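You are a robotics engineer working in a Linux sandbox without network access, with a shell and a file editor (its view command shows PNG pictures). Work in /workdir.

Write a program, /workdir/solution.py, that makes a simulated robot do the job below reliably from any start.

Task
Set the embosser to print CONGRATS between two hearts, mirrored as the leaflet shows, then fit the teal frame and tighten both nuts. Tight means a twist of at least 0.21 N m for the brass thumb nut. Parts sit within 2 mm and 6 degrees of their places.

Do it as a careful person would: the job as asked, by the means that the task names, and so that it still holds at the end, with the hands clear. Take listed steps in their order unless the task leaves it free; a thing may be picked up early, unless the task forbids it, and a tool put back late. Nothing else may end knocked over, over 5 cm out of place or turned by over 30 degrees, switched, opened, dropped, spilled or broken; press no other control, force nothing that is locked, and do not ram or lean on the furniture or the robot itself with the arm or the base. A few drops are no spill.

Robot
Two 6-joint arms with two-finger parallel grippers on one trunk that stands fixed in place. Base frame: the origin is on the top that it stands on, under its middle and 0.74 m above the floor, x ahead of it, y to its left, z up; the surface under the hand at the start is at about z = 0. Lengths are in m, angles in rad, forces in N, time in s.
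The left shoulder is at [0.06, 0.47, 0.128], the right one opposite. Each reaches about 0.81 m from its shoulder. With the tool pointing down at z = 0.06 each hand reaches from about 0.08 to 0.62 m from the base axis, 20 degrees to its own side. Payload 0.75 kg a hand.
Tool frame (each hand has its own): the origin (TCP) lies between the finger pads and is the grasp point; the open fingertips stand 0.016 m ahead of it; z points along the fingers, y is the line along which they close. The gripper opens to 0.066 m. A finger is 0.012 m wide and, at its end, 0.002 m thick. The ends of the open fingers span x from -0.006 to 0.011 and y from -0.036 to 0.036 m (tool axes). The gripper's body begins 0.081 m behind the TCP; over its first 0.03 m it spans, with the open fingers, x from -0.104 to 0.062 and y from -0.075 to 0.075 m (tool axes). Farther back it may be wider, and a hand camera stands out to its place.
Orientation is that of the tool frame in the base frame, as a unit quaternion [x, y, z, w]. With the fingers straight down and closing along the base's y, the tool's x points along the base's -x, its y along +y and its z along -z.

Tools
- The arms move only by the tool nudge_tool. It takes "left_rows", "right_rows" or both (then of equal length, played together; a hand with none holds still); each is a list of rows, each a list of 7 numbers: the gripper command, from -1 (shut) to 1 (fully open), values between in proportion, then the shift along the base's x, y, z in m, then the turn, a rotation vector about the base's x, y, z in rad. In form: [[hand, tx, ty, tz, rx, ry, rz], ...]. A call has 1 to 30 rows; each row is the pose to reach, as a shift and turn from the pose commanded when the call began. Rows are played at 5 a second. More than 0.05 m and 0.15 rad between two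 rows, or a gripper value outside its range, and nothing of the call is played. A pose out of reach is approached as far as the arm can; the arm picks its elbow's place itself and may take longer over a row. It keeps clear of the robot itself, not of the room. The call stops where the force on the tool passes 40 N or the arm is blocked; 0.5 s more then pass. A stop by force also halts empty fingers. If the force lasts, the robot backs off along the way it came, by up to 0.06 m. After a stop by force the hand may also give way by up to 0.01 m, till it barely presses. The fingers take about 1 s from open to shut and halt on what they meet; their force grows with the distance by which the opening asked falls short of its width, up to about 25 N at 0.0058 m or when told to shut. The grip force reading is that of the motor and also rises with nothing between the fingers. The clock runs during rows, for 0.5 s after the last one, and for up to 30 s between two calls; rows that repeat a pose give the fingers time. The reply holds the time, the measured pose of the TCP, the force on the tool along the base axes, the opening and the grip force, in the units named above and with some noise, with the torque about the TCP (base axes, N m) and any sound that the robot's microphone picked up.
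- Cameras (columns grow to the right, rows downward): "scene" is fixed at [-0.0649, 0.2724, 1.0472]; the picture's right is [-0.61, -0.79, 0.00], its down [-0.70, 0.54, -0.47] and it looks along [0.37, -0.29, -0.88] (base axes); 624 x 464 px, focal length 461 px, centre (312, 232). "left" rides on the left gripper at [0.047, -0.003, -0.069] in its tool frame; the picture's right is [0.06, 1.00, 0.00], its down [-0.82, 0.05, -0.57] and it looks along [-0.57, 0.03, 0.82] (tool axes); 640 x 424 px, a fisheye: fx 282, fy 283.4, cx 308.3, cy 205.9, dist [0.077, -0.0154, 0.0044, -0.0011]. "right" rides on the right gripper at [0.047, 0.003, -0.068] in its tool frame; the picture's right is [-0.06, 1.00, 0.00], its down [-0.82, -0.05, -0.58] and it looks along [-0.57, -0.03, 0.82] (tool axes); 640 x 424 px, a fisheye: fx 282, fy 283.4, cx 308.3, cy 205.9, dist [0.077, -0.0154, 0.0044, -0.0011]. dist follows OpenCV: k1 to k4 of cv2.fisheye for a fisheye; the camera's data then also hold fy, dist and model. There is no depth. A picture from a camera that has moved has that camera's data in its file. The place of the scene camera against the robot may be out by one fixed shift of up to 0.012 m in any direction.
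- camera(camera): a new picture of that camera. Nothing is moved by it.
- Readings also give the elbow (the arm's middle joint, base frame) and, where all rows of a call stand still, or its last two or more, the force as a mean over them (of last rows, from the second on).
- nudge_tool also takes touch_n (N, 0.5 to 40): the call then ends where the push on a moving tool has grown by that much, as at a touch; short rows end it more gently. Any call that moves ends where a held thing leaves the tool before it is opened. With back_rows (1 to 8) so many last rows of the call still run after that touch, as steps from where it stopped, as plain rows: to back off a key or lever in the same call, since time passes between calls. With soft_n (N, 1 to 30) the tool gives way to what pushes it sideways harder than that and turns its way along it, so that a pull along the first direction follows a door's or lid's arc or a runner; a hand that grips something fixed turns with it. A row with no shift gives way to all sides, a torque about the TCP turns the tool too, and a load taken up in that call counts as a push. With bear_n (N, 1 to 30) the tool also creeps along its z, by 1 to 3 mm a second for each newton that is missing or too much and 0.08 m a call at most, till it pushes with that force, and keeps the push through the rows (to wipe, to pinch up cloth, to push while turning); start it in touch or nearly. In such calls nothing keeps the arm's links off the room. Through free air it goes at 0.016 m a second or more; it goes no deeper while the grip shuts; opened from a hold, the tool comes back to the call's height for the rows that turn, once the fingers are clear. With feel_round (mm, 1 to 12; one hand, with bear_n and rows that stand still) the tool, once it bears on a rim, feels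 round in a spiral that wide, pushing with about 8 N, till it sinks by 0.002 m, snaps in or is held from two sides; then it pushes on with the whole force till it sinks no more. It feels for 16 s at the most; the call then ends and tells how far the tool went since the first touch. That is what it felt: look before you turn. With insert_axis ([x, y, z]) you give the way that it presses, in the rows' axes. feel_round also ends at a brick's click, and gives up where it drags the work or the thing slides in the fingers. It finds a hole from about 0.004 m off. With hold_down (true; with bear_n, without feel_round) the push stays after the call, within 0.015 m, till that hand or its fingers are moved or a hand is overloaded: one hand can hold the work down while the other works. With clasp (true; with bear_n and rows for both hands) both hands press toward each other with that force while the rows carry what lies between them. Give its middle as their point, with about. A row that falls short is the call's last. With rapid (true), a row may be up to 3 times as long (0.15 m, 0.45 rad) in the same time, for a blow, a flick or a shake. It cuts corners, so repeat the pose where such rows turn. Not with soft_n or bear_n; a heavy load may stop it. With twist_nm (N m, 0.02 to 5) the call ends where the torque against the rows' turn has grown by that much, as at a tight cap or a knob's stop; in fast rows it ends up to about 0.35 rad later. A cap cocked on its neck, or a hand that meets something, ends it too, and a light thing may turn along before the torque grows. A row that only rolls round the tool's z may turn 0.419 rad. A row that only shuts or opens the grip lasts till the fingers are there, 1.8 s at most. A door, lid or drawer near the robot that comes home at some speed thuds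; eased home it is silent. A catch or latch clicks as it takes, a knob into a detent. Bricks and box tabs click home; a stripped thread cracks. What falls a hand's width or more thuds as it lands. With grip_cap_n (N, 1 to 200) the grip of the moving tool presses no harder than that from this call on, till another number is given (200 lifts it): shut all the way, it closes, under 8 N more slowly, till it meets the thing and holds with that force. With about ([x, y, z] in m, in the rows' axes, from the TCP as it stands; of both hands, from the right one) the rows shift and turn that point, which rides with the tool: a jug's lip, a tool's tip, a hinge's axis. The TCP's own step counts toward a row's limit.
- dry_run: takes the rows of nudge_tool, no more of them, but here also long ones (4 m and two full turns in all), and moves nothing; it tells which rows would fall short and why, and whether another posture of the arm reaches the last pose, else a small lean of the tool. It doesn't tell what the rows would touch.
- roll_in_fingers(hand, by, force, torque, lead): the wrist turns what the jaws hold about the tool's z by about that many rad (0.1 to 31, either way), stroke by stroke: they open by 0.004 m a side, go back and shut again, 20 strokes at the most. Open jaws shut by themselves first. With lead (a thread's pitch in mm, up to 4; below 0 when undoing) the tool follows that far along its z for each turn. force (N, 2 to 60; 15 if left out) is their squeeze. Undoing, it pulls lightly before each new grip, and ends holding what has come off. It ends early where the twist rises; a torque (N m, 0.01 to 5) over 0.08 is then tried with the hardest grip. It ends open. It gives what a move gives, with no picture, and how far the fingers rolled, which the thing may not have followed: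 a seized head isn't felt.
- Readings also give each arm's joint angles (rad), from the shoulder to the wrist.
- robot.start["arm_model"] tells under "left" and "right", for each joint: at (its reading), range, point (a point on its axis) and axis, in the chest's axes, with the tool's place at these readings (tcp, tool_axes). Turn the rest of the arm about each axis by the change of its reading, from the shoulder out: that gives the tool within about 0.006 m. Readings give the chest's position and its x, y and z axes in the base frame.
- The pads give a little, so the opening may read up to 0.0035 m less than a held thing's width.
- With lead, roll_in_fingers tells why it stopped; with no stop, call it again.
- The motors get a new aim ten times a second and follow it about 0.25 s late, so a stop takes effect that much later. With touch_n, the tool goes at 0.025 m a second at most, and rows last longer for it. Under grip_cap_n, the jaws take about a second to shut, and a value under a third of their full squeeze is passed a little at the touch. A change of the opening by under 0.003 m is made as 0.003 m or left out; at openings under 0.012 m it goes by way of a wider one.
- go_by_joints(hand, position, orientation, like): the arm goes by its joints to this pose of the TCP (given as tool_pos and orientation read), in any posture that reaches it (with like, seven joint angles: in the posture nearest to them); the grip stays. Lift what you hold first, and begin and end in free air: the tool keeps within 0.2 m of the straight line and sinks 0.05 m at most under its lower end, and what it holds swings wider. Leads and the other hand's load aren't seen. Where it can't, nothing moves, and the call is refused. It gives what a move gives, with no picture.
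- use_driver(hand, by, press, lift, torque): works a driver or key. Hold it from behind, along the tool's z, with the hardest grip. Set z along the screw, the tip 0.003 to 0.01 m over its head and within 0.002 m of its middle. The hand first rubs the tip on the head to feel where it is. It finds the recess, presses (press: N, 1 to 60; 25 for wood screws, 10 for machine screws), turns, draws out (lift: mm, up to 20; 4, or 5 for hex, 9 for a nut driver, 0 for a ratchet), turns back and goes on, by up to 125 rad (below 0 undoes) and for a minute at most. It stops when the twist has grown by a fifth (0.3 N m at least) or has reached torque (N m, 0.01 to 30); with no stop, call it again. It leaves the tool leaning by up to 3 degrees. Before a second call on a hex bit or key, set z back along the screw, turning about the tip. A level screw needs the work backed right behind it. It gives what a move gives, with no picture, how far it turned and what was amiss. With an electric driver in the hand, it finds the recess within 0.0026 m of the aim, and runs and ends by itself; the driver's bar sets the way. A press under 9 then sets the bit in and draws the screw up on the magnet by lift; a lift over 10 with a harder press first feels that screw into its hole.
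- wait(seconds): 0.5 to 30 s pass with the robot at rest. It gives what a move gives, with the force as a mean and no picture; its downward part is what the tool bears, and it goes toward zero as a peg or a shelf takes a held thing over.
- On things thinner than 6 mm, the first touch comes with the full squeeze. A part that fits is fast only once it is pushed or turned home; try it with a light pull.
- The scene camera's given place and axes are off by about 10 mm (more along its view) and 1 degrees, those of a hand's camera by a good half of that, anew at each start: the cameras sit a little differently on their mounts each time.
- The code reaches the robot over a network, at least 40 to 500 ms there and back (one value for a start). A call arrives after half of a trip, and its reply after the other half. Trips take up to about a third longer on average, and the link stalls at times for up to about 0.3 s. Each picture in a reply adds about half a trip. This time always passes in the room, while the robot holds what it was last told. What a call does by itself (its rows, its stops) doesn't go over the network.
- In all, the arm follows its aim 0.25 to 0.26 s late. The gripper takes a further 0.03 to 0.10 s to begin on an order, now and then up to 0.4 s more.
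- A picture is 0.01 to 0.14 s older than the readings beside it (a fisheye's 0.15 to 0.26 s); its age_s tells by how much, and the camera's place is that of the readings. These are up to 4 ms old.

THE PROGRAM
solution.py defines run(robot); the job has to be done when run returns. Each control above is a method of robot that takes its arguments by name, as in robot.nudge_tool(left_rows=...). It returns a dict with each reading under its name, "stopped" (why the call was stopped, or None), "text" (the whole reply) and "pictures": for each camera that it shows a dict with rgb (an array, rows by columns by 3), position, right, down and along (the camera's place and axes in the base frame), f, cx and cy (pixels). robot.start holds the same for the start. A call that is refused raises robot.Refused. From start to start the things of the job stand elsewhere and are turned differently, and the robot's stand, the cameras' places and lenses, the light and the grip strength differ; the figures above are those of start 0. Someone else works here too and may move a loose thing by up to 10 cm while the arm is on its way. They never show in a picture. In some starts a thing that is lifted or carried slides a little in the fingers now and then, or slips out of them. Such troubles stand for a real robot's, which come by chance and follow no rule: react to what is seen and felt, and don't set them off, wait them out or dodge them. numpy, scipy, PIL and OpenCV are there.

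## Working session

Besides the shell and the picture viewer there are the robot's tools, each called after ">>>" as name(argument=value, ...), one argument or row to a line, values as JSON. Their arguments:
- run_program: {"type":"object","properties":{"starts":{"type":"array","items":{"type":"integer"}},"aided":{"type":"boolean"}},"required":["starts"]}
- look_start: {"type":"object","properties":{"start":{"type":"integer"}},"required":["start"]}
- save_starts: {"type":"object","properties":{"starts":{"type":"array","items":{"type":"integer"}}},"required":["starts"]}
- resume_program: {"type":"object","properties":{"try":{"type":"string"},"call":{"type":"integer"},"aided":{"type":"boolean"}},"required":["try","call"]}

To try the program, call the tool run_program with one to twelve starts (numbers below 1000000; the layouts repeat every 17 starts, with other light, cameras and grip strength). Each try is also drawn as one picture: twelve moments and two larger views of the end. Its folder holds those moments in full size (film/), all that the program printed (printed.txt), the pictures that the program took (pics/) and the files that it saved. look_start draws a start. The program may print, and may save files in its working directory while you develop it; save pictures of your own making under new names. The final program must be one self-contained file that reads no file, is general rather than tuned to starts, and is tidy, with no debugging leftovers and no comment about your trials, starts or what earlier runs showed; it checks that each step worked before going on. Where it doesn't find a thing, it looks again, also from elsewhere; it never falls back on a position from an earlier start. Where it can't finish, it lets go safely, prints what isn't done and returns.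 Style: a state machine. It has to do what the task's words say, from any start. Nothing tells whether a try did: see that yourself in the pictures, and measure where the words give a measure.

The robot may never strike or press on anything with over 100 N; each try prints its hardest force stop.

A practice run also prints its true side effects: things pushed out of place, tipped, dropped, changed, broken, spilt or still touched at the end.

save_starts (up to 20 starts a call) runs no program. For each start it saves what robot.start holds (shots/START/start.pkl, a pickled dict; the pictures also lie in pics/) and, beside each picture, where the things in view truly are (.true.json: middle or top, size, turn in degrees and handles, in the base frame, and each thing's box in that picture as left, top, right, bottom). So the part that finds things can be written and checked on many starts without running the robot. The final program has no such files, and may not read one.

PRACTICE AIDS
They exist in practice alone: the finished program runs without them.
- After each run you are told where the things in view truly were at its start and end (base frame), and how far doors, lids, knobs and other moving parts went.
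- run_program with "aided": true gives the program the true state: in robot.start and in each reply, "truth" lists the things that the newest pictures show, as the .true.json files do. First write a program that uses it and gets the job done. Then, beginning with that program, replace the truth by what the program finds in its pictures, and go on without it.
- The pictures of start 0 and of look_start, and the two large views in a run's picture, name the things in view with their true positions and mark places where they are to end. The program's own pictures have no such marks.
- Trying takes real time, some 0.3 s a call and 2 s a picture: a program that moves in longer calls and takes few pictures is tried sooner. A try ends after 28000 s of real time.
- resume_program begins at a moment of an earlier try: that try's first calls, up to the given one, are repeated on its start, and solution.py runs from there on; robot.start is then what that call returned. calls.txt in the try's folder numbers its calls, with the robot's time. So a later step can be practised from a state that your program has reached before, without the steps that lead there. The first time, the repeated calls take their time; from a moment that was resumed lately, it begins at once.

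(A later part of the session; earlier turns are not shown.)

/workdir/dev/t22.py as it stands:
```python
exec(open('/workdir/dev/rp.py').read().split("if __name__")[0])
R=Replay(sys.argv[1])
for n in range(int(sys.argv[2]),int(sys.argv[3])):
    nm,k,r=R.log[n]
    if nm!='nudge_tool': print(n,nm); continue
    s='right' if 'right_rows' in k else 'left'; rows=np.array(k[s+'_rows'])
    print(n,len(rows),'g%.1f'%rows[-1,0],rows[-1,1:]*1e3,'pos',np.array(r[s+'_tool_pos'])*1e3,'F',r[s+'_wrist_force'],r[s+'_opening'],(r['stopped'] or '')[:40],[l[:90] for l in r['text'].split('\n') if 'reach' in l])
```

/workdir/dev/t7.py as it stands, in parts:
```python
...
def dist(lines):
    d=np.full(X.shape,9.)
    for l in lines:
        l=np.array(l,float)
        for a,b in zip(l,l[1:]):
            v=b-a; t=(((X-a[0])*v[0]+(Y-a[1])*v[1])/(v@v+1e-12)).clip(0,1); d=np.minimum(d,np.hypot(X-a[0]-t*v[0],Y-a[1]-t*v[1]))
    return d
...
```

>>> run_program(
  starts=[1,2,3,4,5,6,7,8,9,10,11,12],
  aided=true,
)

```text
start 1: the program ran to its end; ended at 1155 s after 537 calls; force stops 0; side effects: none; picture: runs/023_start1/film.png
truly, at the start (base frame, m): embosser rail middle [0.301, -0.098, 0.021], turned -95.0 degrees; heart tile middle [0.181, 0.106, 0.013], turned 96.0 degrees; letter c tile middle [0.134, -0.292, 0.013], turned 25.0 degrees; letter o tile middle [0.195, -0.187, 0.013], turned -36.0 degrees; letter n tile middle [0.202, -0.02, 0.013], turned -112.0 degrees; letter g tile middle [0.16, 0.061, 0.013], turned -6.0 degrees; letter r tile middle [0.431, -0.469, 0.013], turned 11.0 degrees; letter a tile middle [0.161, -0.139, 0.013], turned -134.0 degrees; letter t tile middle [0.377, -0.477, 0.013], turned 66.0 degrees; letter s tile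 middle [0.174, -0.093, 0.013], turned -167.0 degrees; heart tile middle [0.27, 0.139, 0.013], turned 31.0 degrees; clamp frame middle [0.387, -0.123, 0.005], turned -88.0 degrees; brass thumb nut middle [0.398, 0.092, 0.009], turned 82.0 degrees; brass thumb nut middle [0.404, -0.379, 0.009], turned -153.0 degrees; spacer sleeve middle [0.379, 0.234, 0.066], turned -90.0 degrees; letter p tile middle [0.343, -0.35, 0.013], turned -97.0 degrees
truly, at the end (base frame, m): embosser rail middle [0.293, -0.097, 0.021], turned -96.0 degrees; heart tile middle [0.283, -0.191, 0.027], turned -96.0 degrees; letter c tile middle [0.285, -0.17, 0.027], turned -96.0 degrees; letter o tile middle [0.287, -0.149, 0.027], turned -96.0 degrees; letter n tile middle [0.289, -0.128, 0.027], turned 84.0 degrees; letter g tile middle [0.291, -0.107, 0.027], turned -96.0 degrees; letter r tile middle [0.293, -0.086, 0.027], turned -96.0 degrees; letter a tile middle [0.295, -0.066, 0.027], turned -96.0 degrees; letter t tile middle [0.297, -0.045, 0.027], turned -96.0 degrees; letter s tile middle [0.3, -0.024, 0.027], turned 84.0 degrees; heart tile middle [0.302, -0.003, 0.027], turned -96.0 degrees; clamp frame middle [0.292, -0.096, 0.025], turned -96.0 degrees; brass thumb nut middle [0.307, 0.045, 0.039], turned 11.0 degrees; brass thumb nut middle [0.278, -0.239, 0.039], turned 14.0 degrees; bearing plate middle [0.193, 0.475, 0.005], turned -90.0 degrees; drive roller middle [0.379, 0.296, 0.068], turned -90.0 degrees
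truly, parts that move: pink fudge box inner wall turns from 90 (shut) to 0 (open) degrees: -0 at the start, -0 to -0 on the way, -0 at the end; pink fudge box left front ear turns from 90 (shut) to 0 (open) degrees: -0 at the start, -0 to -0 on the way, -0 at the end
GRASP: the fingers did not close on the part for tile 1 (heart)
the right nut holds a twist of 0.28 N m
the left nut holds a twist of 0.28 N m
tile 10 (heart) was not seen in its place at the end
the job is done
errors [array([ 0.1,  0.1,  0.1, -1.1, -0.6, -1. ]), array([-1. , -0.5,  0.4,  3.3, -1. , -0.2])] clock 1154.8

start 2: the program ran to its end; ended at 1002 s after 448 calls; force stops 0; side effects: none; picture: runs/023_start2/film.png
truly, at the start (base frame, m): embosser rail middle [0.401, -0.161, 0.021], turned -99.0 degrees; heart tile middle [0.242, 0.044, 0.013], turned 11.0 degrees; letter c tile middle [0.24, -0.204, 0.013], turned 9.0 degrees; letter o tile middle [0.504, -0.404, 0.013], turned -119.0 degrees; letter n tile middle [0.56, 0.083, 0.013], turned -43.0 degrees; letter g tile middle [0.217, -0.058, 0.013], turned 122.0 degrees; letter r tile middle [0.414, -0.444, 0.013], turned -101.0 degrees; letter a tile middle [0.306, -0.225, 0.013], turned -9.0 degrees; letter t tile middle [0.38, -0.38, 0.013], turned -116.0 degrees; letter s tile middle [0.463, 0.088, 0.013], turned 12.0 degrees; heart tile middle [0.331, -0.462, 0.013], turned 115.0 degrees; clamp frame middle [0.493, -0.195, 0.005], turned -90.0 degrees; brass thumb nut middle [0.505, 0.053, 0.009], turned -86.0 degrees; brass thumb nut middle [0.516, -0.474, 0.009], turned 28.0 degrees; spacer sleeve middle [0.479, 0.184, 0.066], turned -90.0 degrees; brass bush middle [0.417, 0.184, 0.027], turned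 -90.0 degrees
truly, at the end (base frame, m): embosser rail middle [0.398, -0.16, 0.021], turned -100.0 degrees; heart tile middle [0.414, -0.067, 0.027], turned -100.0 degrees; letter c tile middle [0.385, -0.232, 0.027], turned -100.0 degrees; letter o tile middle [0.389, -0.212, 0.027], turned -100.0 degrees; letter n tile middle [0.392, -0.191, 0.027], turned -100.0 degrees; letter g tile middle [0.396, -0.171, 0.027], turned -100.0 degrees; letter r tile middle [0.4, -0.15, 0.027], turned -100.0 degrees; letter a tile middle [0.403, -0.129, 0.027], turned -100.0 degrees; letter t tile middle [0.407, -0.109, 0.027], turned -100.0 degrees; letter s tile middle [0.411, -0.088, 0.027], turned 80.0 degrees; heart tile middle [0.381, -0.253, 0.027], turned -100.0 degrees; clamp frame middle [0.398, -0.16, 0.025], turned -100.0 degrees; brass thumb nut middle [0.505, 0.053, 0.009], turned -86.0 degrees; brass thumb nut middle [0.373, -0.301, 0.039], turned -175.0 degrees; bearing plate middle [0.293, 0.425, 0.005], turned -90.0 degrees; letter e tile middle [0.288, -0.315, 0.013], turned -86.0 degrees
truly, parts that move: pink fudge box inner wall turns from 90 (shut) to 0 (open) degrees: -0 at the start, -0 to -0 on the way, -0 at the end
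GRASP: the fingers did not close on the part for tile 4 (N)
the right nut holds a twist of 0.28 N m
not done: the left nut
there is no free place to set down the part for the left nut
errors [array([ 0.4,  0.2, -0.7,  2.1, -2.4, -0.6]), array([-1.4, -0.6,  0.5,  0.3,  1.5, -1.6])] clock 1001.8

start 3: the program ran to its end; ended at 1471 s after 692 calls; force stops 0; side effects: none; picture: runs/023_start3/film.png
truly, at the start (base frame, m): embosser rail middle [0.401, -0.125, 0.021], turned -90.0 degrees; heart tile middle [0.32, -0.114, 0.013], turned 168.0 degrees; letter c tile middle [0.381, -0.322, 0.013], turned -175.0 degrees; letter o tile middle [0.306, -0.169, 0.013], turned 26.0 degrees; letter n tile middle [0.377, 0.1, 0.013], turned 95.0 degrees; letter g tile middle [0.345, 0.147, 0.013], turned -51.0 degrees; letter r tile middle [0.298, -0.39, 0.013], turned -135.0 degrees; letter a tile middle [0.196, -0.346, 0.013], turned 24.0 degrees; letter t tile middle [0.555, -0.428, 0.013], turned -40.0 degrees; letter s tile middle [0.195, 0.007, 0.013], turned -178.0 degrees; heart tile middle [0.213, -0.269, 0.013], turned -89.0 degrees; clamp frame middle [0.5, -0.161, 0.005], turned -93.0 degrees; brass thumb nut middle [0.5, 0.039, 0.009], turned 137.0 degrees; brass thumb nut middle [0.613, -0.379, 0.009], turned 78.0 degrees; brass bush middle [0.417, 0.234, 0.027], turned -90.0 degrees; spacer sleeve middle [0.479, 0.234, 0.066], turned -90.0 degrees
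truly, at the end (base frame, m): embosser rail middle [0.373, -0.105, 0.021], turned -78.0 degrees; heart tile middle [0.394, -0.197, 0.027], turned -78.0 degrees; letter c tile middle [0.389, -0.177, 0.027], turned -78.0 degrees; letter o tile middle [0.385, -0.156, 0.027], turned -78.0 degrees; letter n tile middle [0.38, -0.136, 0.027], turned -78.0 degrees; letter g tile middle [0.376, -0.115, 0.027], turned -78.0 degrees; letter r tile middle [0.371, -0.095, 0.027], turned -78.0 degrees; letter a tile middle [0.367, -0.074, 0.027], turned -78.0 degrees; letter t tile middle [0.363, -0.053, 0.027], turned -78.0 degrees; letter s tile middle [0.358, -0.033, 0.027], turned -78.0 degrees; heart tile middle [0.354, -0.012, 0.027], turned -78.0 degrees; clamp frame middle [0.373, -0.105, 0.025], turned -78.0 degrees; brass thumb nut middle [0.343, 0.035, 0.039], turned 100.0 degrees; brass thumb nut middle [0.403, -0.244, 0.039], turned -170.0 degrees; steel thumb nut middle [0.333, 0.335, 0.009], turned 90.0 degrees; brass bush middle [0.417, 0.296, 0.027], turned -90.0 degrees
truly, parts that move: pink fudge box inner wall turns from 90 (shut) to 0 (open) degrees: -0 at the start, -0 to -0 on the way, -0 at the end; pink fudge box wall top turns from 90 (shut) to 0 (open) degrees: -0 at the start, -0 to -0 on the way, -0 at the end
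the right nut holds a twist of 0.28 N m
RUN_DOWN: stopped in row 11 (left hand): the held thing left the tool; the commanded pose is now the measured one
RUN_DOWN: the nut is not between the fingers
RUN_DOWN: stopped in row 9 (left hand): the held thing left the tool; the commanded pose is now the measured one
RUN_DOWN: stopped in row 11 (left hand): the held thing left the tool; the commanded pose is now the measured one
not done: the left nut
the left nut could not be fitted
errors [array([ 1.7,  0.1, -0.1, -3.8, -1.5, -3. ]), array([ 0.3,  0.3, -0.7, -1.3,  0.6, -1.9])] clock 1471.0

start 4: the program ran to its end; ended at 734 s after 347 calls; force stops 0; side effects: none; picture: runs/023_start4/film.png
truly, at the start (base frame, m): embosser rail middle [0.306, -0.111, 0.021], turned -90.0 degrees; heart tile middle [0.17, -0.013, 0.013], turned -70.0 degrees; letter c tile middle [0.346, -0.506, 0.013], turned -105.0 degrees; letter o tile middle [0.116, -0.335, 0.013], turned 176.0 degrees; letter n tile middle [0.225, -0.216, 0.013], turned -37.0 degrees; letter g tile middle [0.425, 0.165, 0.013], turned 170.0 degrees; letter r tile middle [0.13, -0.266, 0.013], turned -7.0 degrees; letter a tile middle [0.215, -0.166, 0.013], turned 62.0 degrees; letter t tile middle [0.231, -0.328, 0.013], turned 167.0 degrees; letter s tile middle [0.169, -0.069, 0.013], turned -146.0 degrees; heart tile middle [0.306, 0.117, 0.013], turned -130.0 degrees; clamp frame middle [0.393, -0.145, 0.005], turned -90.0 degrees; brass thumb nut middle [0.376, 0.089, 0.009], turned 16.0 degrees; brass thumb nut middle [0.285, -0.368, 0.009], turned 85.0 degrees; paper crimper leaflet middle [0.539, 0.475, 0.133], turned -90.0 degrees; hand wheel middle [0.403, 0.475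, 0.014], turned 90.0 degrees
truly, at the end (base frame, m): embosser rail middle [0.306, -0.111, 0.021], turned -90.0 degrees; heart tile middle [0.306, -0.205, 0.027], turned -91.0 degrees; letter c tile middle [0.306, -0.185, 0.027], turned -91.0 degrees; letter o tile middle [0.306, -0.164, 0.027], turned 89.0 degrees; letter n tile middle [0.306, -0.142, 0.027], turned -90.0 degrees; letter g tile middle [0.307, -0.121, 0.027], turned -90.0 degrees; letter r tile middle [0.306, -0.101, 0.027], turned -91.0 degrees; letter a tile middle [0.306, -0.08, 0.027], turned -90.0 degrees; letter t tile middle [0.307, -0.059, 0.027], turned -90.0 degrees; letter s tile middle [0.307, -0.037, 0.027], turned 90.0 degrees; heart tile middle [0.307, -0.016, 0.027], turned -90.0 degrees; clamp frame middle [0.306, -0.111, 0.025], turned -90.0 degrees; brass thumb nut middle [0.376, 0.089, 0.009], turned 16.0 degrees; brass thumb nut middle [0.285, -0.368, 0.009], turned 85.0 degrees; hand wheel middle [0.403, 0.475, 0.014], turned 90.0 degrees; drive roller middle [0.379, 0.296, 0.068], turned -90.0 degrees
truly, parts that move: pink fudge box inner wall turns from 90 (shut) to 0 (open) degrees: -0 at the start, -0 to -0 on the way, -0 at the end
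GRASP: the right arm fell short
GRASP: the right arm fell short
SEAT: stopped in row 5 (right hand): the held thing left the tool; the commanded pose is now the measured one
not done: the frame
not done: the right nut
not done: the left nut
the part for the frame cannot be gripped where it is
errors [array([ 0.5,  0.3,  0.8, -0.9, -1. , -1.1]), array([-1.5, -0.5,  0.4,  3.7,  1.1, -1. ])] clock 734.2

start 5: the program ran to its end; ended at 1296 s after 612 calls; force stops 0; side effects: none; picture: runs/023_start5/film.png
truly, at the start (base frame, m): embosser rail middle [0.344, -0.213, 0.021], turned 92.0 degrees; heart tile middle [0.138, -0.164, 0.013], turned -142.0 degrees; letter c tile middle [0.303, -0.426, 0.013], turned 82.0 degrees; letter o tile middle [0.25, -0.557, 0.013], turned -41.0 degrees; letter n tile middle [0.253, -0.168, 0.013], turned -50.0 degrees; letter g tile middle [0.226, 0.041, 0.013], turned -110.0 degrees; letter r tile middle [0.198, -0.265, 0.013], turned -140.0 degrees; letter a tile middle [0.277, -0.089, 0.013], turned 146.0 degrees; letter t tile middle [0.32, -0.502, 0.013], turned -87.0 degrees; letter s tile middle [0.153, -0.106, 0.013], turned 108.0 degrees; heart tile middle [0.34, -0.002, 0.013], turned 93.0 degrees; clamp frame middle [0.455, -0.178, 0.005], turned -91.0 degrees; brass thumb nut middle [0.491, 0.113, 0.009], turned -20.0 degrees; brass thumb nut middle [0.467, -0.391, 0.009], turned 103.0 degrees; idle roller middle [0.429, 0.604, 0.061], turned -90.0 degrees; hand wheel middle [0.453, 0.425, 0.014], turned 90.0 degrees
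truly, at the end (base frame, m): embosser rail middle [0.328, -0.216, 0.021], turned 94.0 degrees; heart tile middle [0.321, -0.122, 0.027], turned -86.0 degrees; letter c tile middle [0.334, -0.289, 0.027], turned -86.0 degrees; letter o tile middle [0.332, -0.268, 0.027], turned -86.0 degrees; letter n tile middle [0.331, -0.247, 0.027], turned -86.0 degrees; letter g tile middle [0.329, -0.226, 0.027], turned -85.0 degrees; letter r tile middle [0.327, -0.206, 0.027], turned -86.0 degrees; letter a tile middle [0.326, -0.185, 0.027], turned -86.0 degrees; letter t tile middle [0.325, -0.164, 0.027], turned -86.0 degrees; letter s tile middle [0.323, -0.143, 0.027], turned 94.0 degrees; heart tile middle [0.335, -0.31, 0.027], turned -86.0 degrees; clamp frame middle [0.329, -0.215, 0.025], turned -86.0 degrees; brass thumb nut middle [0.318, -0.074, 0.039], turned 104.0 degrees; brass thumb nut middle [0.339, -0.359, 0.039], turned -46.0 degrees; bearing plate middle [0.243, 0.425, 0.005], turned -90.0 degrees; steel thumb nut middle [0.283, 0.565, 0.009], turned 90.0 degrees
truly, parts that move: pink fudge box inner wall turns from 90 (shut) to 0 (open) degrees: -0 at the start, -0 to -0 on the way, -0 at the end; pink fudge box wall top turns from 90 (shut) to 0 (open) degrees: -0 at the start, -0 to -0 on the way, -0 at the end
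the right nut holds a twist of 0.28 N m
RUN_DOWN: stopped in row 7 (right hand): the held thing left the tool; the commanded pose is now the measured one
the left nut holds a twist of 0.28 N m
the job is done
errors [array([ 0.9,  0.2, -0.2, -2.8, -0.2,  3.5]), array([-0.5,  0.3, -1. ,  2. ,  0.8,  1.2])] clock 1296.2

start 6: the program ran to its end; ended at 1321 s after 616 calls; force stops 0; side effects: none; picture: runs/023_start6/film.png
truly, at the start (base frame, m): embosser rail middle [0.411, -0.162, 0.021], turned -91.0 degrees; heart tile middle [0.176, 0.048, 0.013], turned 179.0 degrees; letter c tile middle [0.236, -0.315, 0.013], turned -162.0 degrees; letter o tile middle [0.5, -0.471, 0.013], turned 80.0 degrees; letter n tile middle [0.25, -0.123, 0.013], turned 101.0 degrees; letter g tile middle [0.335, 0.041, 0.013], turned 54.0 degrees; letter r tile middle [0.34, -0.142, 0.013], turned -88.0 degrees; letter a tile middle [0.289, -0.221, 0.013], turned -175.0 degrees; letter t tile middle [0.615, -0.417, 0.013], turned -29.0 degrees; letter s tile middle [0.157, -0.17, 0.013], turned 103.0 degrees; heart tile middle [0.297, -0.098, 0.013], turned -21.0 degrees; clamp frame middle [0.49, -0.124, 0.005], turned -88.0 degrees; brass thumb nut middle [0.388, 0.123, 0.009], turned 123.0 degrees; brass thumb nut middle [0.4, -0.49, 0.009], turned 60.0 degrees; brass bush middle [0.417, 0.234, 0.027], turned -90.0 degrees; spacer sleeve middle [0.479, 0.234, 0.066], turned -90.0 degrees
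truly, at the end (base frame, m): embosser rail middle [0.408, -0.162, 0.021], turned -92.0 degrees; heart tile middle [0.41, -0.067, 0.027], turned -92.0 degrees; letter c tile middle [0.405, -0.235, 0.027], turned -92.0 degrees; letter o tile middle [0.406, -0.214, 0.027], turned 88.0 degrees; letter n tile middle [0.407, -0.193, 0.027], turned 88.0 degrees; letter g tile middle [0.407, -0.172, 0.027], turned -92.0 degrees; letter r tile middle [0.408, -0.151, 0.027], turned -92.0 degrees; letter a tile middle [0.409, -0.13, 0.027], turned -92.0 degrees; letter t tile middle [0.41, -0.109, 0.027], turned -92.0 degrees; letter s tile middle [0.41, -0.088, 0.027], turned 88.0 degrees; heart tile middle [0.405, -0.256, 0.027], turned -92.0 degrees; clamp frame middle [0.408, -0.161, 0.025], turned -92.0 degrees; brass thumb nut middle [0.412, -0.019, 0.039], turned -64.0 degrees; brass thumb nut middle [0.403, -0.305, 0.039], turned -128.0 degrees; bearing plate middle [0.293, 0.475, 0.005], turned -90.0 degrees; steel thumb nut middle [0.333, 0.335, 0.009], turned 90.0 degrees
truly, parts that move: pink fudge box inner wall turns from 90 (shut) to 0 (open) degrees: -0 at the start, -0 to -0 on the way, -0 at the end; pink fudge box wall top turns from 90 (shut) to 0 (open) degrees: -0 at the start, -0 to -0 on the way, -0 at the end; pink fudge box left front ear turns from 90 (shut) to 0 (open) degrees: -0 at the start, -0 to -0 on the way, -0 at the end
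the right nut holds a twist of 0.28 N m
the left nut holds a twist of 0.28 N m
the job is done
errors [array([-1.4, -0.3, -0.1,  3.3, -0.1, -1.4]), array([ 0.8, -0.3,  0.2, -1.6, -1.9, -1.6])] clock 1321.3

start 7: the program ran to its end; ended at 1491 s after 650 calls; force stops 0; side effects: none; picture: runs/023_start7/film.png
truly, at the start (base frame, m): embosser rail middle [0.355, -0.181, 0.021], turned -84.0 degrees; heart tile middle [0.251, -0.18, 0.013], turned -143.0 degrees; letter c tile middle [0.211, -0.428, 0.013], turned -33.0 degrees; letter o tile middle [0.139, -0.213, 0.013], turned -131.0 degrees; letter n tile middle [0.182, 0.054, 0.013], turned 150.0 degrees; letter g tile middle [0.241, -0.006, 0.013], turned -6.0 degrees; letter r tile middle [0.306, -0.438, 0.013], turned 150.0 degrees; letter a tile middle [0.353, -0.456, 0.013], turned -148.0 degrees; letter t tile middle [0.497, -0.486, 0.013], turned -20.0 degrees; letter s tile middle [0.415, 0.099, 0.013], turned -122.0 degrees; heart tile middle [0.145, -0.132, 0.013], turned 14.0 degrees; clamp frame middle [0.443, -0.195, 0.005], turned -90.0 degrees; brass thumb nut middle [0.44, 0.003, 0.009], turned 176.0 degrees; brass thumb nut middle [0.408, -0.485, 0.009], turned 143.0 degrees; hand wheel middle [0.453, 0.425, 0.014], turned 90.0 degrees; idle roller middle [0.429, 0.604, 0.061], turned -90.0 degrees
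truly, at the end (base frame, m): embosser rail middle [0.354, -0.202, 0.021], turned -81.0 degrees; heart tile middle [0.369, -0.295, 0.027], turned -81.0 degrees; letter c tile middle [0.365, -0.274, 0.027], turned -81.0 degrees; letter o tile middle [0.362, -0.254, 0.027], turned 99.0 degrees; letter n tile middle [0.359, -0.233, 0.027], turned 99.0 degrees; letter g tile middle [0.355, -0.212, 0.027], turned -81.0 degrees; letter r tile middle [0.352, -0.192, 0.027], turned -81.0 degrees; letter a tile middle [0.349, -0.171, 0.027], turned -81.0 degrees; letter t tile middle [0.345, -0.15, 0.027], turned -81.0 degrees; letter s tile middle [0.342, -0.13, 0.027], turned 99.0 degrees; heart tile middle [0.339, -0.109, 0.027], turned -81.0 degrees; clamp frame middle [0.353, -0.201, 0.025], turned -81.0 degrees; brass thumb nut middle [0.332, -0.061, 0.039], turned 3.0 degrees; brass thumb nut middle [0.376, -0.343, 0.039], turned -36.0 degrees; bearing plate middle [0.243, 0.425, 0.005], turned -90.0 degrees; steel thumb nut middle [0.283, 0.565, 0.009], turned 90.0 degrees
truly, parts that move: pink fudge box inner wall turns from 90 (shut) to 0 (open) degrees: -0 at the start, -0 to -0 on the way, -0 at the end
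GRASP: the right arm fell short
GRASP: the right arm fell short
GRASP: the right arm fell short
GRASP: the right arm fell short
TIGHTEN: stopped in row 24 (right hand): the held thing left the tool; the commanded pose is now the measured one
the right nut holds a twist of 0.26 N m
the left nut holds a twist of 0.28 N m
tile 1 (heart) was not seen in its place at the end
tile 2 (C) was not seen in its place at the end
the job is done
errors [array([-0.3,  0.2, -0.2,  0.2,  0.3,  0.9]), array([ 0.1, -0. , -0.2,  0.6, -0.5, -3.6])] clock 1490.8

start 8: the program ran to its end; ended at 1305 s after 590 calls; force stops 0; side effects: none; picture: runs/023_start8/film.png
truly, at the start (base frame, m): embosser rail middle [0.307, -0.14, 0.021], turned -88.0 degrees; heart tile middle [0.085, -0.124, 0.013], turned -25.0 degrees; letter c tile middle [0.204, -0.154, 0.013], turned 103.0 degrees; letter o tile middle [0.07, -0.281, 0.013], turned -179.0 degrees; letter n tile middle [0.128, -0.136, 0.013], turned 175.0 degrees; letter g tile middle [0.164, 0.099, 0.013], turned 20.0 degrees; letter r tile middle [0.238, -0.262, 0.013], turned -174.0 degrees; letter a tile middle [0.211, -0.112, 0.013], turned 109.0 degrees; letter t tile middle [0.23, -0.445, 0.013], turned 157.0 degrees; letter s tile middle [0.252, 0.063, 0.013], turned 31.0 degrees; heart tile middle [0.145, -0.081, 0.013], turned 58.0 degrees; clamp frame middle [0.394, -0.143, 0.005], turned -92.0 degrees; brass thumb nut middle [0.323, 0.095, 0.009], turned 88.0 degrees; brass thumb nut middle [0.415, -0.404, 0.009], turned 68.0 degrees; paper crimper leaflet middle [0.539, 0.475, 0.133], turned -90.0 degrees; hand wheel middle [0.403, 0.475, 0.014], turned 90.0 degrees
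truly, at the end (base frame, m): embosser rail middle [0.302, -0.146, 0.021], turned -86.0 degrees; heart tile middle [0.295, -0.052, 0.027], turned -86.0 degrees; letter c tile middle [0.306, -0.219, 0.027], turned -86.0 degrees; letter o tile middle [0.305, -0.198, 0.027], turned 94.0 degrees; letter n tile middle [0.303, -0.177, 0.027], turned 94.0 degrees; letter g tile middle [0.302, -0.157, 0.027], turned -86.0 degrees; letter r tile middle [0.301, -0.135, 0.027], turned -86.0 degrees; letter a tile middle [0.299, -0.114, 0.027], turned -86.0 degrees; letter t tile middle [0.298, -0.093, 0.027], turned -86.0 degrees; letter s tile middle [0.297, -0.073, 0.027], turned -86.0 degrees; heart tile middle [0.308, -0.24, 0.027], turned -86.0 degrees; clamp frame middle [0.302, -0.145, 0.025], turned -86.0 degrees; brass thumb nut middle [0.293, -0.003, 0.039], turned 27.0 degrees; brass thumb nut middle [0.311, -0.289, 0.039], turned -110.0 degrees; hand wheel middle [0.403, 0.475, 0.014], turned 90.0 degrees; drive roller middle [0.379, 0.296, 0.068], turned -90.0 degrees
truly, parts that move: pink fudge box inner wall turns from 90 (shut) to 0 (open) degrees: -0 at the start, -0 to -0 on the way, -0 at the end; pink fudge box right front ear turns from 90 (shut) to 0 (open) degrees: -0 at the start, -0 to -0 on the way, -0 at the end; pink fudge box front wall turns from 90 (shut) to 0 (open) degrees: -0 at the start, -0 to -0 on the way, -0 at the end; pink fudge box left front ear turns from 90 (shut) to 0 (open) degrees: -0 at the start, -0 to -0 on the way, -0 at the end; pink fudge box wall top turns from 90 (shut) to 0 (open) degrees: -0 at the start, -0 to -0 on the way, -0 at the end
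the right nut holds a twist of 0.28 N m
the left nut holds a twist of 0.28 N m
tile 1 (heart) was not seen in its place at the end
tile 9 (S) was not seen in its place at the end
the right nut was not seen in its place at the end
the left nut was not seen in its place at the end
the job is done
errors [array([-0.2, -0.2, -0.3,  1. ,  1.5,  1.4]), array([ 1.6,  0.8, -0.6, -4.3,  0.9,  1.9])] clock 1304.7

start 9: the program ran to its end; ended at 1539 s after 715 calls; force stops 0; side effects: none; picture: runs/023_start9/film.png
truly, at the start (base frame, m): embosser rail middle [0.319, -0.17, 0.021], turned -88.0 degrees; heart tile middle [0.163, -0.049, 0.013], turned 27.0 degrees; letter c tile middle [0.187, -0.185, 0.013], turned 54.0 degrees; letter o tile middle [0.043, -0.204, 0.013], turned 0.0 degrees; letter n tile middle [0.232, -0.133, 0.013], turned 80.0 degrees; letter g tile middle [0.21, -0.08, 0.013], turned 63.0 degrees; letter r tile middle [0.144, -0.366, 0.013], turned -46.0 degrees; letter a tile middle [0.194, 0.059, 0.013], turned 13.0 degrees; letter t tile middle [0.18, -0.246, 0.013], turned -158.0 degrees; letter s tile middle [0.236, 0.035, 0.013], turned -157.0 degrees; heart tile middle [0.21, -0.473, 0.013], turned 116.0 degrees; clamp frame middle [0.4, -0.19, 0.005], turned -91.0 degrees; brass thumb nut middle [0.307, 0.069, 0.009], turned 85.0 degrees; brass thumb nut middle [0.414, -0.405, 0.009], turned 115.0 degrees; paper crimper leaflet middle [0.539, 0.425, 0.133], turned -90.0 degrees; hand wheel middle [0.403, 0.425, 0.014], turned 90.0 degrees
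truly, at the end (base frame, m): embosser rail middle [0.313, -0.174, 0.021], turned -89.0 degrees; heart tile middle [0.315, -0.269, 0.027], turned -89.0 degrees; letter c tile middle [0.315, -0.247, 0.027], turned -89.0 degrees; letter o tile middle [0.314, -0.226, 0.027], turned -89.0 degrees; letter n tile middle [0.314, -0.205, 0.027], turned 91.0 degrees; letter g tile middle [0.313, -0.185, 0.027], turned -89.0 degrees; letter r tile middle [0.313, -0.164, 0.027], turned -89.0 degrees; letter a tile middle [0.313, -0.143, 0.027], turned -89.0 degrees; letter t tile middle [0.312, -0.122, 0.027], turned -89.0 degrees; letter s tile middle [0.312, -0.101, 0.027], turned 91.0 degrees; heart tile middle [0.311, -0.08, 0.027], turned -89.0 degrees; clamp frame middle [0.314, -0.173, 0.025], turned -89.0 degrees; brass thumb nut middle [0.31, -0.031, 0.039], turned -130.0 degrees; brass thumb nut middle [0.316, -0.317, 0.039], turned -73.0 degrees; idle roller middle [0.379, 0.604, 0.061], turned -90.0 degrees; letter p tile middle [0.343, -0.4, 0.013], turned -97.0 degrees
APPROACH: the right arm fell short
APPROACH: the right arm fell short
APPROACH: the right arm fell short
GRASP: the right arm fell short
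GRASP: the right arm fell short
GRASP: the right arm fell short
the right nut holds a twist of 0.28 N m
the left nut holds a twist of 0.28 N m
the job is done
errors [array([ 0.9,  0.3, -0.5, -2. , -0.2, -2.1]), array([-0.4, -0.3, -0.1,  1. ,  0.1,  3.4])] clock 1539.0

start 10: the program ran to its end; ended at 1315 s after 594 calls; force stops 0; side effects: none; picture: runs/023_start10/film.png
truly, at the start (base frame, m): embosser rail middle [0.358, -0.174, 0.021], turned -87.0 degrees; heart tile middle [0.273, 0.137, 0.013], turned 170.0 degrees; letter c tile middle [0.457, -0.507, 0.013], turned -123.0 degrees; letter o tile middle [0.229, -0.245, 0.013], turned 102.0 degrees; letter n tile middle [0.318, 0.025, 0.013], turned -21.0 degrees; letter g tile middle [0.336, 0.115, 0.013], turned -31.0 degrees; letter r tile middle [0.16, -0.139, 0.013], turned 152.0 degrees; letter a tile middle [0.226, -0.149, 0.013], turned 46.0 degrees; letter t tile middle [0.162, -0.331, 0.013], turned 124.0 degrees; letter s tile middle [0.26, -0.095, 0.013], turned 48.0 degrees; heart tile middle [0.251, -0.504, 0.013], turned -5.0 degrees; clamp frame middle [0.449, -0.186, 0.005], turned -90.0 degrees; brass thumb nut middle [0.403, 0.051, 0.009], turned -123.0 degrees; brass thumb nut middle [0.356, -0.466, 0.009], turned 92.0 degrees; idle roller middle [0.429, 0.604, 0.061], turned -90.0 degrees; hand wheel middle [0.453, 0.425, 0.014], turned 90.0 degrees
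truly, at the end (base frame, m): embosser rail middle [0.34, -0.164, 0.021], turned -84.0 degrees; heart tile middle [0.33, -0.07, 0.027], turned -84.0 degrees; letter c tile middle [0.348, -0.238, 0.027], turned -84.0 degrees; letter o tile middle [0.345, -0.216, 0.027], turned 96.0 degrees; letter n tile middle [0.343, -0.196, 0.027], turned -84.0 degrees; letter g tile middle [0.341, -0.175, 0.027], turned -84.0 degrees; letter r tile middle [0.339, -0.154, 0.027], turned -84.0 degrees; letter a tile middle [0.337, -0.133, 0.027], turned -84.0 degrees; letter t tile middle [0.335, -0.112, 0.027], turned -84.0 degrees; letter s tile middle [0.332, -0.091, 0.027], turned -84.0 degrees; heart tile middle [0.35, -0.258, 0.027], turned -84.0 degrees; clamp frame middle [0.339, -0.163, 0.025], turned -84.0 degrees; brass thumb nut middle [0.325, -0.022, 0.039], turned 178.0 degrees; brass thumb nut middle [0.354, -0.306, 0.039], turned -87.0 degrees; bearing plate middle [0.243, 0.425, 0.005], turned -90.0 degrees; steel thumb nut middle [0.283, 0.565, 0.009], turned 90.0 degrees
truly, parts that move: pink fudge box inner wall turns from 90 (shut) to 0 (open) degrees: -0 at the start, -0 to -0 on the way, -0 at the end; pink fudge box left front ear turns from 90 (shut) to 0 (open) degrees: -0 at the start, -0 to -0 on the way, -0 at the end
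the right nut holds a twist of 0.28 N m
RUN_DOWN: stopped in row 11 (left hand): the held thing left the tool; the commanded pose is now the measured one
the left nut holds a twist of 0.28 N m
tile 8 (T) was not seen in its place at the end
the job is done
errors [array([-1.1, -0.2, -0.2,  3.7, -1.3, -0.5]), array([ 1.1,  0.2, -0.2, -4.2, -0.9,  1.5])] clock 1314.5

start 11: the program ran to its end; ended at 1403 s after 646 calls; force stops 0; side effects: none; picture: runs/023_start11/film.png
truly, at the start (base frame, m): embosser rail middle [0.365, -0.082, 0.021], turned 94.0 degrees; heart tile middle [0.134, -0.093, 0.013], turned -25.0 degrees; letter c tile middle [0.219, -0.224, 0.013], turned -35.0 degrees; letter o tile middle [0.296, -0.106, 0.013], turned 154.0 degrees; letter n tile middle [0.327, 0.129, 0.013], turned 178.0 degrees; letter g tile middle [0.276, -0.209, 0.013], turned -57.0 degrees; letter r tile middle [0.221, -0.344, 0.013], turned -157.0 degrees; letter a tile middle [0.268, -0.409, 0.013], turned -19.0 degrees; letter t tile middle [0.388, -0.355, 0.013], turned 136.0 degrees; letter s tile middle [0.256, -0.019, 0.013], turned -146.0 degrees; heart tile middle [0.196, -0.109, 0.013], turned 37.0 degrees; clamp frame middle [0.477, -0.122, 0.005], turned -96.0 degrees; brass thumb nut middle [0.585, 0.172, 0.009], turned -168.0 degrees; brass thumb nut middle [0.503, -0.414, 0.009], turned 92.0 degrees; brass bush middle [0.417, 0.234, 0.027], turned -90.0 degrees; spacer sleeve middle [0.479, 0.234, 0.066], turned -90.0 degrees
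truly, at the end (base frame, m): embosser rail middle [0.366, -0.081, 0.021], turned 96.0 degrees; heart tile middle [0.355, 0.013, 0.027], turned -84.0 degrees; letter c tile middle [0.373, -0.154, 0.027], turned -84.0 degrees; letter o tile middle [0.371, -0.133, 0.027], turned 96.0 degrees; letter n tile middle [0.369, -0.112, 0.027], turned 96.0 degrees; letter g tile middle [0.366, -0.092, 0.027], turned -84.0 degrees; letter r tile middle [0.364, -0.071, 0.027], turned -84.0 degrees; letter a tile middle [0.362, -0.05, 0.027], turned -84.0 degrees; letter t tile middle [0.36, -0.029, 0.027], turned -84.0 degrees; letter s tile middle [0.357, -0.009, 0.027], turned 96.0 degrees; heart tile middle [0.376, -0.175, 0.027], turned -84.0 degrees; clamp frame middle [0.366, -0.08, 0.025], turned -84.0 degrees; brass thumb nut middle [0.35, 0.061, 0.039], turned 80.0 degrees; brass thumb nut middle [0.381, -0.223, 0.039], turned -84.0 degrees; steel thumb nut middle [0.333, 0.335, 0.009], turned 90.0 degrees; brass bush middle [0.417, 0.296, 0.027], turned -90.0 degrees
truly, parts that move: pink fudge box inner wall turns from 90 (shut) to 0 (open) degrees: -0 at the start, -0 to -0 on the way, -0 at the end; pink fudge box wall top turns from 90 (shut) to 0 (open) degrees: -0 at the start, -0 to -0 on the way, -0 at the end
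the right nut holds a twist of 0.26 N m
the left nut holds a twist of 0.28 N m
the job is done
errors [array([ 2.1, -0.2,  0.1, -4.3, -2.1,  0.6]), array([ 0.6,  0.3, -0.6, -2.4,  0.5,  2.4])] clock 1403.1

start 12: the program ran to its end; ended at 1369 s after 552 calls; force stops 0; side effects: none; picture: runs/023_start12/film.png
truly, at the start (base frame, m): embosser rail middle [0.364, -0.134, 0.021], turned -88.0 degrees; heart tile middle [0.26, -0.012, 0.013], turned 3.0 degrees; letter c tile middle [0.175, -0.258, 0.013], turned 53.0 degrees; letter o tile middle [0.555, -0.422, 0.013], turned 34.0 degrees; letter n tile middle [0.374, 0.08, 0.013], turned 173.0 degrees; letter g tile middle [0.189, -0.122, 0.013], turned 48.0 degrees; letter r tile middle [0.266, -0.43, 0.013], turned 4.0 degrees; letter a tile middle [0.269, -0.334, 0.013], turned -88.0 degrees; letter t tile middle [0.501, -0.475, 0.013], turned -98.0 degrees; letter s tile middle [0.271, 0.053, 0.013], turned -75.0 degrees; heart tile middle [0.134, -0.084, 0.013], turned 167.0 degrees; clamp frame middle [0.443, -0.145, 0.005], turned -90.0 degrees; brass thumb nut middle [0.441, 0.108, 0.009], turned 105.0 degrees; brass thumb nut middle [0.336, -0.405, 0.009], turned -100.0 degrees; letter p tile middle [0.393, -0.35, 0.013], turned -97.0 degrees; letter e tile middle [0.238, -0.265, 0.013], turned -86.0 degrees
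truly, at the end (base frame, m): embosser rail middle [0.359, -0.132, 0.021], turned -88.0 degrees; heart tile middle [0.362, -0.226, 0.027], turned -88.0 degrees; letter c tile middle [0.361, -0.205, 0.027], turned -89.0 degrees; letter o tile middle [0.361, -0.184, 0.027], turned 92.0 degrees; letter n tile middle [0.36, -0.163, 0.027], turned 92.0 degrees; letter g tile middle [0.359, -0.142, 0.027], turned -89.0 degrees; letter r tile middle [0.359, -0.121, 0.027], turned -88.0 degrees; letter a tile middle [0.358, -0.101, 0.027], turned -89.0 degrees; letter t tile middle [0.358, -0.079, 0.027], turned -89.0 degrees; letter s tile middle [0.357, -0.058, 0.027], turned -89.0 degrees; heart tile middle [0.357, -0.037, 0.027], turned -88.0 degrees; clamp frame middle [0.36, -0.131, 0.025], turned -89.0 degrees; brass thumb nut middle [0.356, 0.011, 0.039], turned 45.0 degrees; brass thumb nut middle [0.363, -0.275, 0.039], turned 73.0 degrees; letter p tile middle [0.393, -0.35, 0.013], turned -97.0 degrees; pink fudge box inner wall middle [0.275, -0.654, 0.002], turned to -0.0 degrees (shut 90.0, open 0.0)
truly, parts that move: pink fudge box inner wall turns from 90 (shut) to 0 (open) degrees: -0 at the start, -0 to -0 on the way, -0 at the end; pink fudge box wall top turns from 90 (shut) to 0 (open) degrees: -0 at the start, -0 to -0 on the way, -0 at the end; pink fudge box left front ear turns from 90 (shut) to 0 (open) degrees: -0 at the start, -0 to -0 on the way, -0 at the end
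the right nut holds a twist of 0.28 N m
the left nut holds a twist of 0.28 N m
the job is done
errors [array([-0.5,  0.2, -0.5,  0.4,  1.6, -5.3]), array([ 1.2,  0. , -0.3, -2.4, -0.9,  2. ])] clock 1368.9
```

```bash
cd /workdir; awk '{if($2>m)m=$2; if($3>l)l=$3}END{print m,l}' dev/mon.txt; pkill -f "seq 1 200"; cat > dev/strokes.py <<'E'
import sys,re,ast,math
for run in sys.argv[1:]:
    out=[];prev=None
    for l in open(f'/workdir/runs/{run}/trace.txt'):
        if re.match(r'\d+ t=\d+ (run_down|tighten)',l): out.append('\n  '+' '.join(l.split()[:1]+l.split()[2:])+':')
        if 'STOP' in l and out: out.append('STOP')
        m=re.match(r'\s+stroke (\d+) (\S+) (\S+) (\w+) \[(.*?)\] h (\S+) yaw (\S+) (\S+) (\[.*?\]) (\S+)',l)
        if m:
            at=[float(x) for x in m[5].split()]; p=ast.literal_eval(m[9]); y=float(m[10]); yaw=float(m[7])
            d=f"<{math.dist(p,prev[0])*1e3:.0f}mm,{y-prev[1]:.0f}°>" if prev and (math.dist(p,prev[0])>.0021 or abs(y-prev[1])>1) else ''
            out.append(f"{'' if not prev else (prev[2]-yaw+20)%360-20:.0f}{'*' if m[4]=='True' else ''}{d}" if prev else '.'); prev=(p,y,yaw)
    print(run,*out)
E
python3 dev/strokes.py 023_start{1,2,3,5,6,7,8,9,10,11,12}
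```

```text
1540 1.98
023_start1 
  300 run_down the right nut right: . 170 170 173 170 168 172 171 169 172 171 169 122* 
  362 tighten the right nut right: 18 1* 1* 1* 2 2 0 1* 
  425 run_down the left nut left: 131 172 160 171 167 173 171 170 172 172 162 126 127 68* 
  493 tighten the left nut left: 16* 2 0* 0* 1* 0* 2 0*
023_start2 
  318 run_down the right nut right: . 170 170 171 170 171 171 171 170 171 171 125 125 42* 
  388 tighten the right nut right: 20 0* 2 1* 1 2 1* 0*
023_start3 
  412 run_down the right nut right: . 171 162 172 166 172 172 162 172 160 170 161 126 60* 
  486 tighten the right nut right: 4 1 1 2 2<3mm,1°> 1 1 0 1* 
  566 run_down the left nut left: 232 171 162 173<2mm,1°> STOP 
  596 run_down the left nut left: STOP 
  607 run_down the left nut left: -20<9mm,3°> 172 158 172 143<6mm,1°> 168 164<4mm,1°> 168 STOP 
  682 run_down the left nut left: STOP
023_start5 
  327 run_down the right nut right: . 170 168 171 171 167 172 173 168 172 171 125 125 46* 
  398 tighten the right nut right: 18 2 1 2 1 1 0* 1* 
  481 run_down the left nut right: 338 172 166 173 171 162 169 162<4mm,1°> STOP 
  531 run_down the left nut right: 147 172 170 171 125 49* 
  567 tighten the left nut right: 15 1* 2 0* 2 1 1 0*
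023_start6 
  324 run_down the right nut right: . 164 171 171 170 172 171 168 172 170 169 172 125 13* 
  388 tighten the right nut right: 10 1 1 2 1 1 0 1* 
  467 run_down the left nut right: 71 168 170 171 160 171 159 172 159 169 161 126 126 88* 
  558 tighten the left nut right: 16 3 0 1 1 1 1 1*
023_start7 
  331 run_down the right nut right: . 169 168 172 171 169 164<4mm,-1°> 167 161<7mm,0°> 175<5mm,0°> 172 164<6mm,-1°> 125 19* 
  401 tighten the right nut right: 14 1 STOP 
  416 run_down the right nut right: 
  420 run_down the right nut right: 
  424 run_down the right nut right: 1*<7mm,3°> 
  432 tighten the right nut right: 1 0 3 1 1 1 0 1 1 1 -1 1* 
  531 run_down the left nut right: 107 170 164<2mm,1°> 171 168 171 171 164 171 161 125 128 123 108* 
  599 tighten the left nut right: 9 5 1 1 1 1 0 1 0*
023_start8 
  316 run_down the right nut right: . 172 171 169 171 171 167 172 170 165<3mm,0°> 171 169<6mm,0°> 127 17* 
  389 tighten the right nut right: 9 4 1* 1* 0* 1* 0 1* 
  470 run_down the left nut left: 0 159 170 163 170 161 172 160 175 157 171 122 122 97*<3mm,1°> 
  540 tighten the left nut left: 14 4<3mm,-1°> 2 1* 0* 2 0* 1*
023_start9 
  453 run_down the right nut right: . 170 172 172 170 171 173 171 166<3mm,-1°> 172 170 172 125* 
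  522 tighten the right nut right: 16 2 1 2 1 1* 1 1* 
  595 run_down the left nut right: 184 171 159 173 170 169 173 162 171<2mm,0°> 171 168 171 126 28* 
  665 tighten the left nut right: 13* 2 1* 1 1* 1 1 0*
023_start10 
  311 run_down the right nut right: . 172 169 171 172 170 170 171 169 170 174 125 127 48* 
  382 tighten the right nut right: 15 5 2 1 1 1 1 0* 
  455 run_down the left nut left: 235 174 159 171 162 173 159 STOP 
  502 run_down the left nut left: 209<9mm,2°> 173 157 126 126 128 81* 
  540 tighten the left nut left: 13 2<3mm,-1°> 2 1 1<4mm,-2°> 1 2<2mm,0°> 0*
023_start11 
  343 run_down the right nut right: . 167 172 171 170 172 171 167 171 170 171 126 126 44* 
  409 tighten the right nut right: 13 1 2 1 1 2 0 1 1 0 1* 
  510 run_down the left nut left: 325 172 171 171 172 170 170 173 171 124 125 125 126 127 17* 
  591 tighten the left nut left: 8 1 1 1 2 1 1 0 1*
023_start12 
  303 run_down the right nut right: . 171 167 171 171 170 172 172 167 171 172 126 125 45* 
  374 tighten the right nut right: 18 3 1* 1 2 1* 1 0* 
  436 run_down the left nut left: 156 171 168 172 171 171 172 171 170 170 173 125 127 49* 
  507 tighten the left nut left: 14 4* 1* 1* 0* 1* 1* 0*
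```

```bash
cd /workdir; sed -n '/run_down the left/,$p' runs/023_start3/trace.txt | cut -c1-150 | sed 's/parts.*//' | head -60; python3 dev/t22.py 023_start3 582 596 | cut -c1-150
```

```text
566 t=1204 run_down the left nut left
   pic 569 left rail:20/20! frame:23/38! ♥:34/36 S:16/16! nut:56/67 
   pic 574 left rail:16/16! frame:22/28! ♥:28/30 S:10/10! nut:56/67 
   stroke 574 3.0 0.1 False [-0.4  0.2 21.4] h 5.84 yaw 35.0 0.045 [0.402, -0.122] -89.0
   pic 580 left rail:18/18! frame:20/29! ♥:30/32 S:13/13! nut:60/68 
   stroke 580 3.0 0.1 False [ 0.   0.8 19.4] h 5.34 yaw 224.0 0.044 [0.401, -0.122] -89.0
   pic 585 left rail:16/16! frame:23/30! ♥:32/35 S:20/21 nut:60/69 
   stroke 585 3.0 0.1 False [ 1.4  0.2 21.5] h 5.00 yaw 62.0 0.044 [0.401, -0.122] -89.0
   pic 591 left rail:20/20! frame:30/35 ♥:16/34! S:13/21! nut:35/63! 
   stroke 591 3.0 0.1 False [ 0.5  0.1 19.9] h 5.04 yaw 249.0 0.043 [0.399, -0.121] -88.0
   STOP stopped in row 11 (left hand): the held thing left the tool; the commanded pose is now the measured 
593 t=1263 recover the left nut left
   pic 596 left rail:27/43! frame:40/66 ♥:35/66! A:44/70 S:41/77! T:37/65! nut:10/55! 
596 t=1267 choose the left nut left
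596 t=1267 run_down the left nut left
   pic 599 left rail:74/79 frame:36/37 ♥:60/63 A:18/21! S:55/58 T:43/43 nut:44/50 
   STOP the nut is not between the fingers
604 t=1291 recover the left nut left
   pic 607 left rail:39/39 frame:30/32 ♥:71/72 S:49/53 nut:39/51 
607 t=1295 choose the left nut left
607 t=1295 run_down the left nut left
   pic 611 left rail:18/18! frame:34/41 ♥:39/44 S:34/36 T:28/28 nut:55/67 
   pic 619 left rail:18/18! frame:32/39 ♥:40/48 S:43/44 T:31/32 nut:59/67 
   stroke 619 3.0 0.1 False [-0.7 -0.8 17.6] h 3.10 yaw 269.0 0.042 [0.391, -0.116] -85.0
   pic 627 left rail:18/18! frame:41/46 ♥:25/61! S:28/55! T:25/42! nut:35/67! 
   stroke 627 3.0 0.1 False [-1.2 -0.1 15.7] h 3.17 yaw 97.0 0.042 [0.391, -0.116] -85.0
   pic 635 left rail:15/16! frame:36/43 ♥:20/48! S:12/44! T:22/33 nut:17/69! 
   stroke 635 3.0 0.1 False [-0.4 -0.1 18. ] h 3.24 yaw 299.0 0.042 [0.39, -0.115] -84.0
   pic 643 left rail:18/18! frame:43/48 ♥:17/48! S:26/44! T:20/36! nut:28/68! 
   stroke 643 3.0 0.1 False [-0.8 -0.3 15.6] h 3.24 yaw 127.0 0.041 [0.389, -0.115] -84.0
   pic 651 left rail:28/54! frame:54/58 ♥:17/45! S:25/41! T:25/35 nut:35/61! 
   stroke 651 3.0 0.1 False [-1.3 -0.2 16.9] h 3.30 yaw 344.0 0.041 [0.386, -0.11] -83.0
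   pic 659 left rail:17/17! frame:50/57 ♥:17/55! S:33/56! T:31/45 nut:27/68! 
   stroke 659 3.0 0.1 False [-0.  -0.2 18.7] h 3.30 yaw 176.0 0.04 [0.386, -0.11] -83.0
   pic 666 left rail:18/19! frame:56/62 ♥:23/53! S:31/56! T:30/45 nut:38/66! 
   stroke 666 3.0 0.1 False [-0.7  0.6 18.9] h 3.30 yaw 12.0 0.04 [0.384, -0.107] -82.0
   pic 674 left rail:16/16! frame:51/59 ♥:32/66! S:36/64! T:31/53! nut:34/67! 
   stroke 674 3.0 0.1 False [-1.  -1.2 18.6] h 3.29 yaw 204.0 0.039 [0.384, -0.107] -82.0
   STOP stopped in row 9 (left hand): the held thing left the tool; the commanded pose is now the measured o
679 t=1437 recover the left nut left
   pic 682 left rail:45/46 frame:19/24! ♥:4/7! nut:54/67 
682 t=1441 choose the left nut left
682 t=1441 run_down the left nut left
   pic 685 left rail:31/57! frame:56/61 ♥:38/66! S:36/64! T:29/50! nut:46/66 
   STOP stopped in row 11 (left hand): the held thing left the tool; the commanded pose is now the measured 
687 t=1457 recover the left nut left
   pic 690 left rail:22/42! frame:11/43! ♥:25/69! A:23/70! S:22/80! R:32/75! T:27/65! nut:18/63! 
690 t=1461 choose the left nut left
690 t=1461 finish the left nut left
582 14 g-1.0 [   -0.1     0.1    -0.5    -7.7  -118.1 -2997.6] pos [397.2  21.9  55.3] F [-0.7, 1.1, 3.1] 0.0269  []
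583 2 g0.2 [0. 0. 0. 0. 0. 0.] pos [398.1  20.4  56.2] F [-10.9, 14.7, -1.6] 0.0378  []
584 10 g0.2 [   0.1   -0.1    0.     8.5  116.8 2987.7] pos [398.1  21.5  50.8] F [-4.6, 7.2, -2.4] 0.0378  []
585 camera
586 3 g0.2 [  1.9   1.9  11.9 -14.5 -11.9  -0.3] pos [397.3  21.6  51.8] F [-0.4, 2.2, -3.5] 0.0378  []
587 2 g0.2 [-0.9  1.2 -2.5  5.3  4.1  0.2] pos [398.3  20.6  54.1] F [12.5, -16.1, 0.8] 0.0378  []
588 14 g-1.0 [   -0.1     0.1    -0.5    14.2  -144.  -2996.5] pos [395.5  20.5  56. ] F [-4.0, 4.3, -1.0] 0.0272  []
589 2 g0.2 [0. 0. 0. 0. 0. 0.] pos [395.7  21.7  56.4] F [-2.7, 3.5, -2.4] 0.0381  []
590 10 g0.2 [   0.1   -0.1    0.   -13.3  143.  2995.3] pos [397.3  21.3  56.7] F [2.8, -4.0, -1.3] 0.0381  []
591 camera
592 3 g0.2 [ -6.5   3.   -0.4   2.3  -1.4 -10.1] pos [393.5  25.5  53. ] F [12.8, -14.8, 0.1] 0.0381  []
593 14 g-1.0 [   -0.1     0.1    -0.5    15.4  -135.1 -2996.9] pos [395.1  22.4  57.1] F [1.5, -1.1, -1.1] 0.0131 stopped in row 11 (left hand): the h
594 2 g0.4 [0. 0. 0. 0. 0. 0.] pos [395.4  23.9  57.2] F [-0.5, 1.3, 0.4] 0.0464  []
595 9 g0.4 [  0.2   1.6  54.8 -11.1  -7.9   1.8] pos [393.4  25.2  98.8] F [2.3, -2.2, -4.5] 0.0464  []
```

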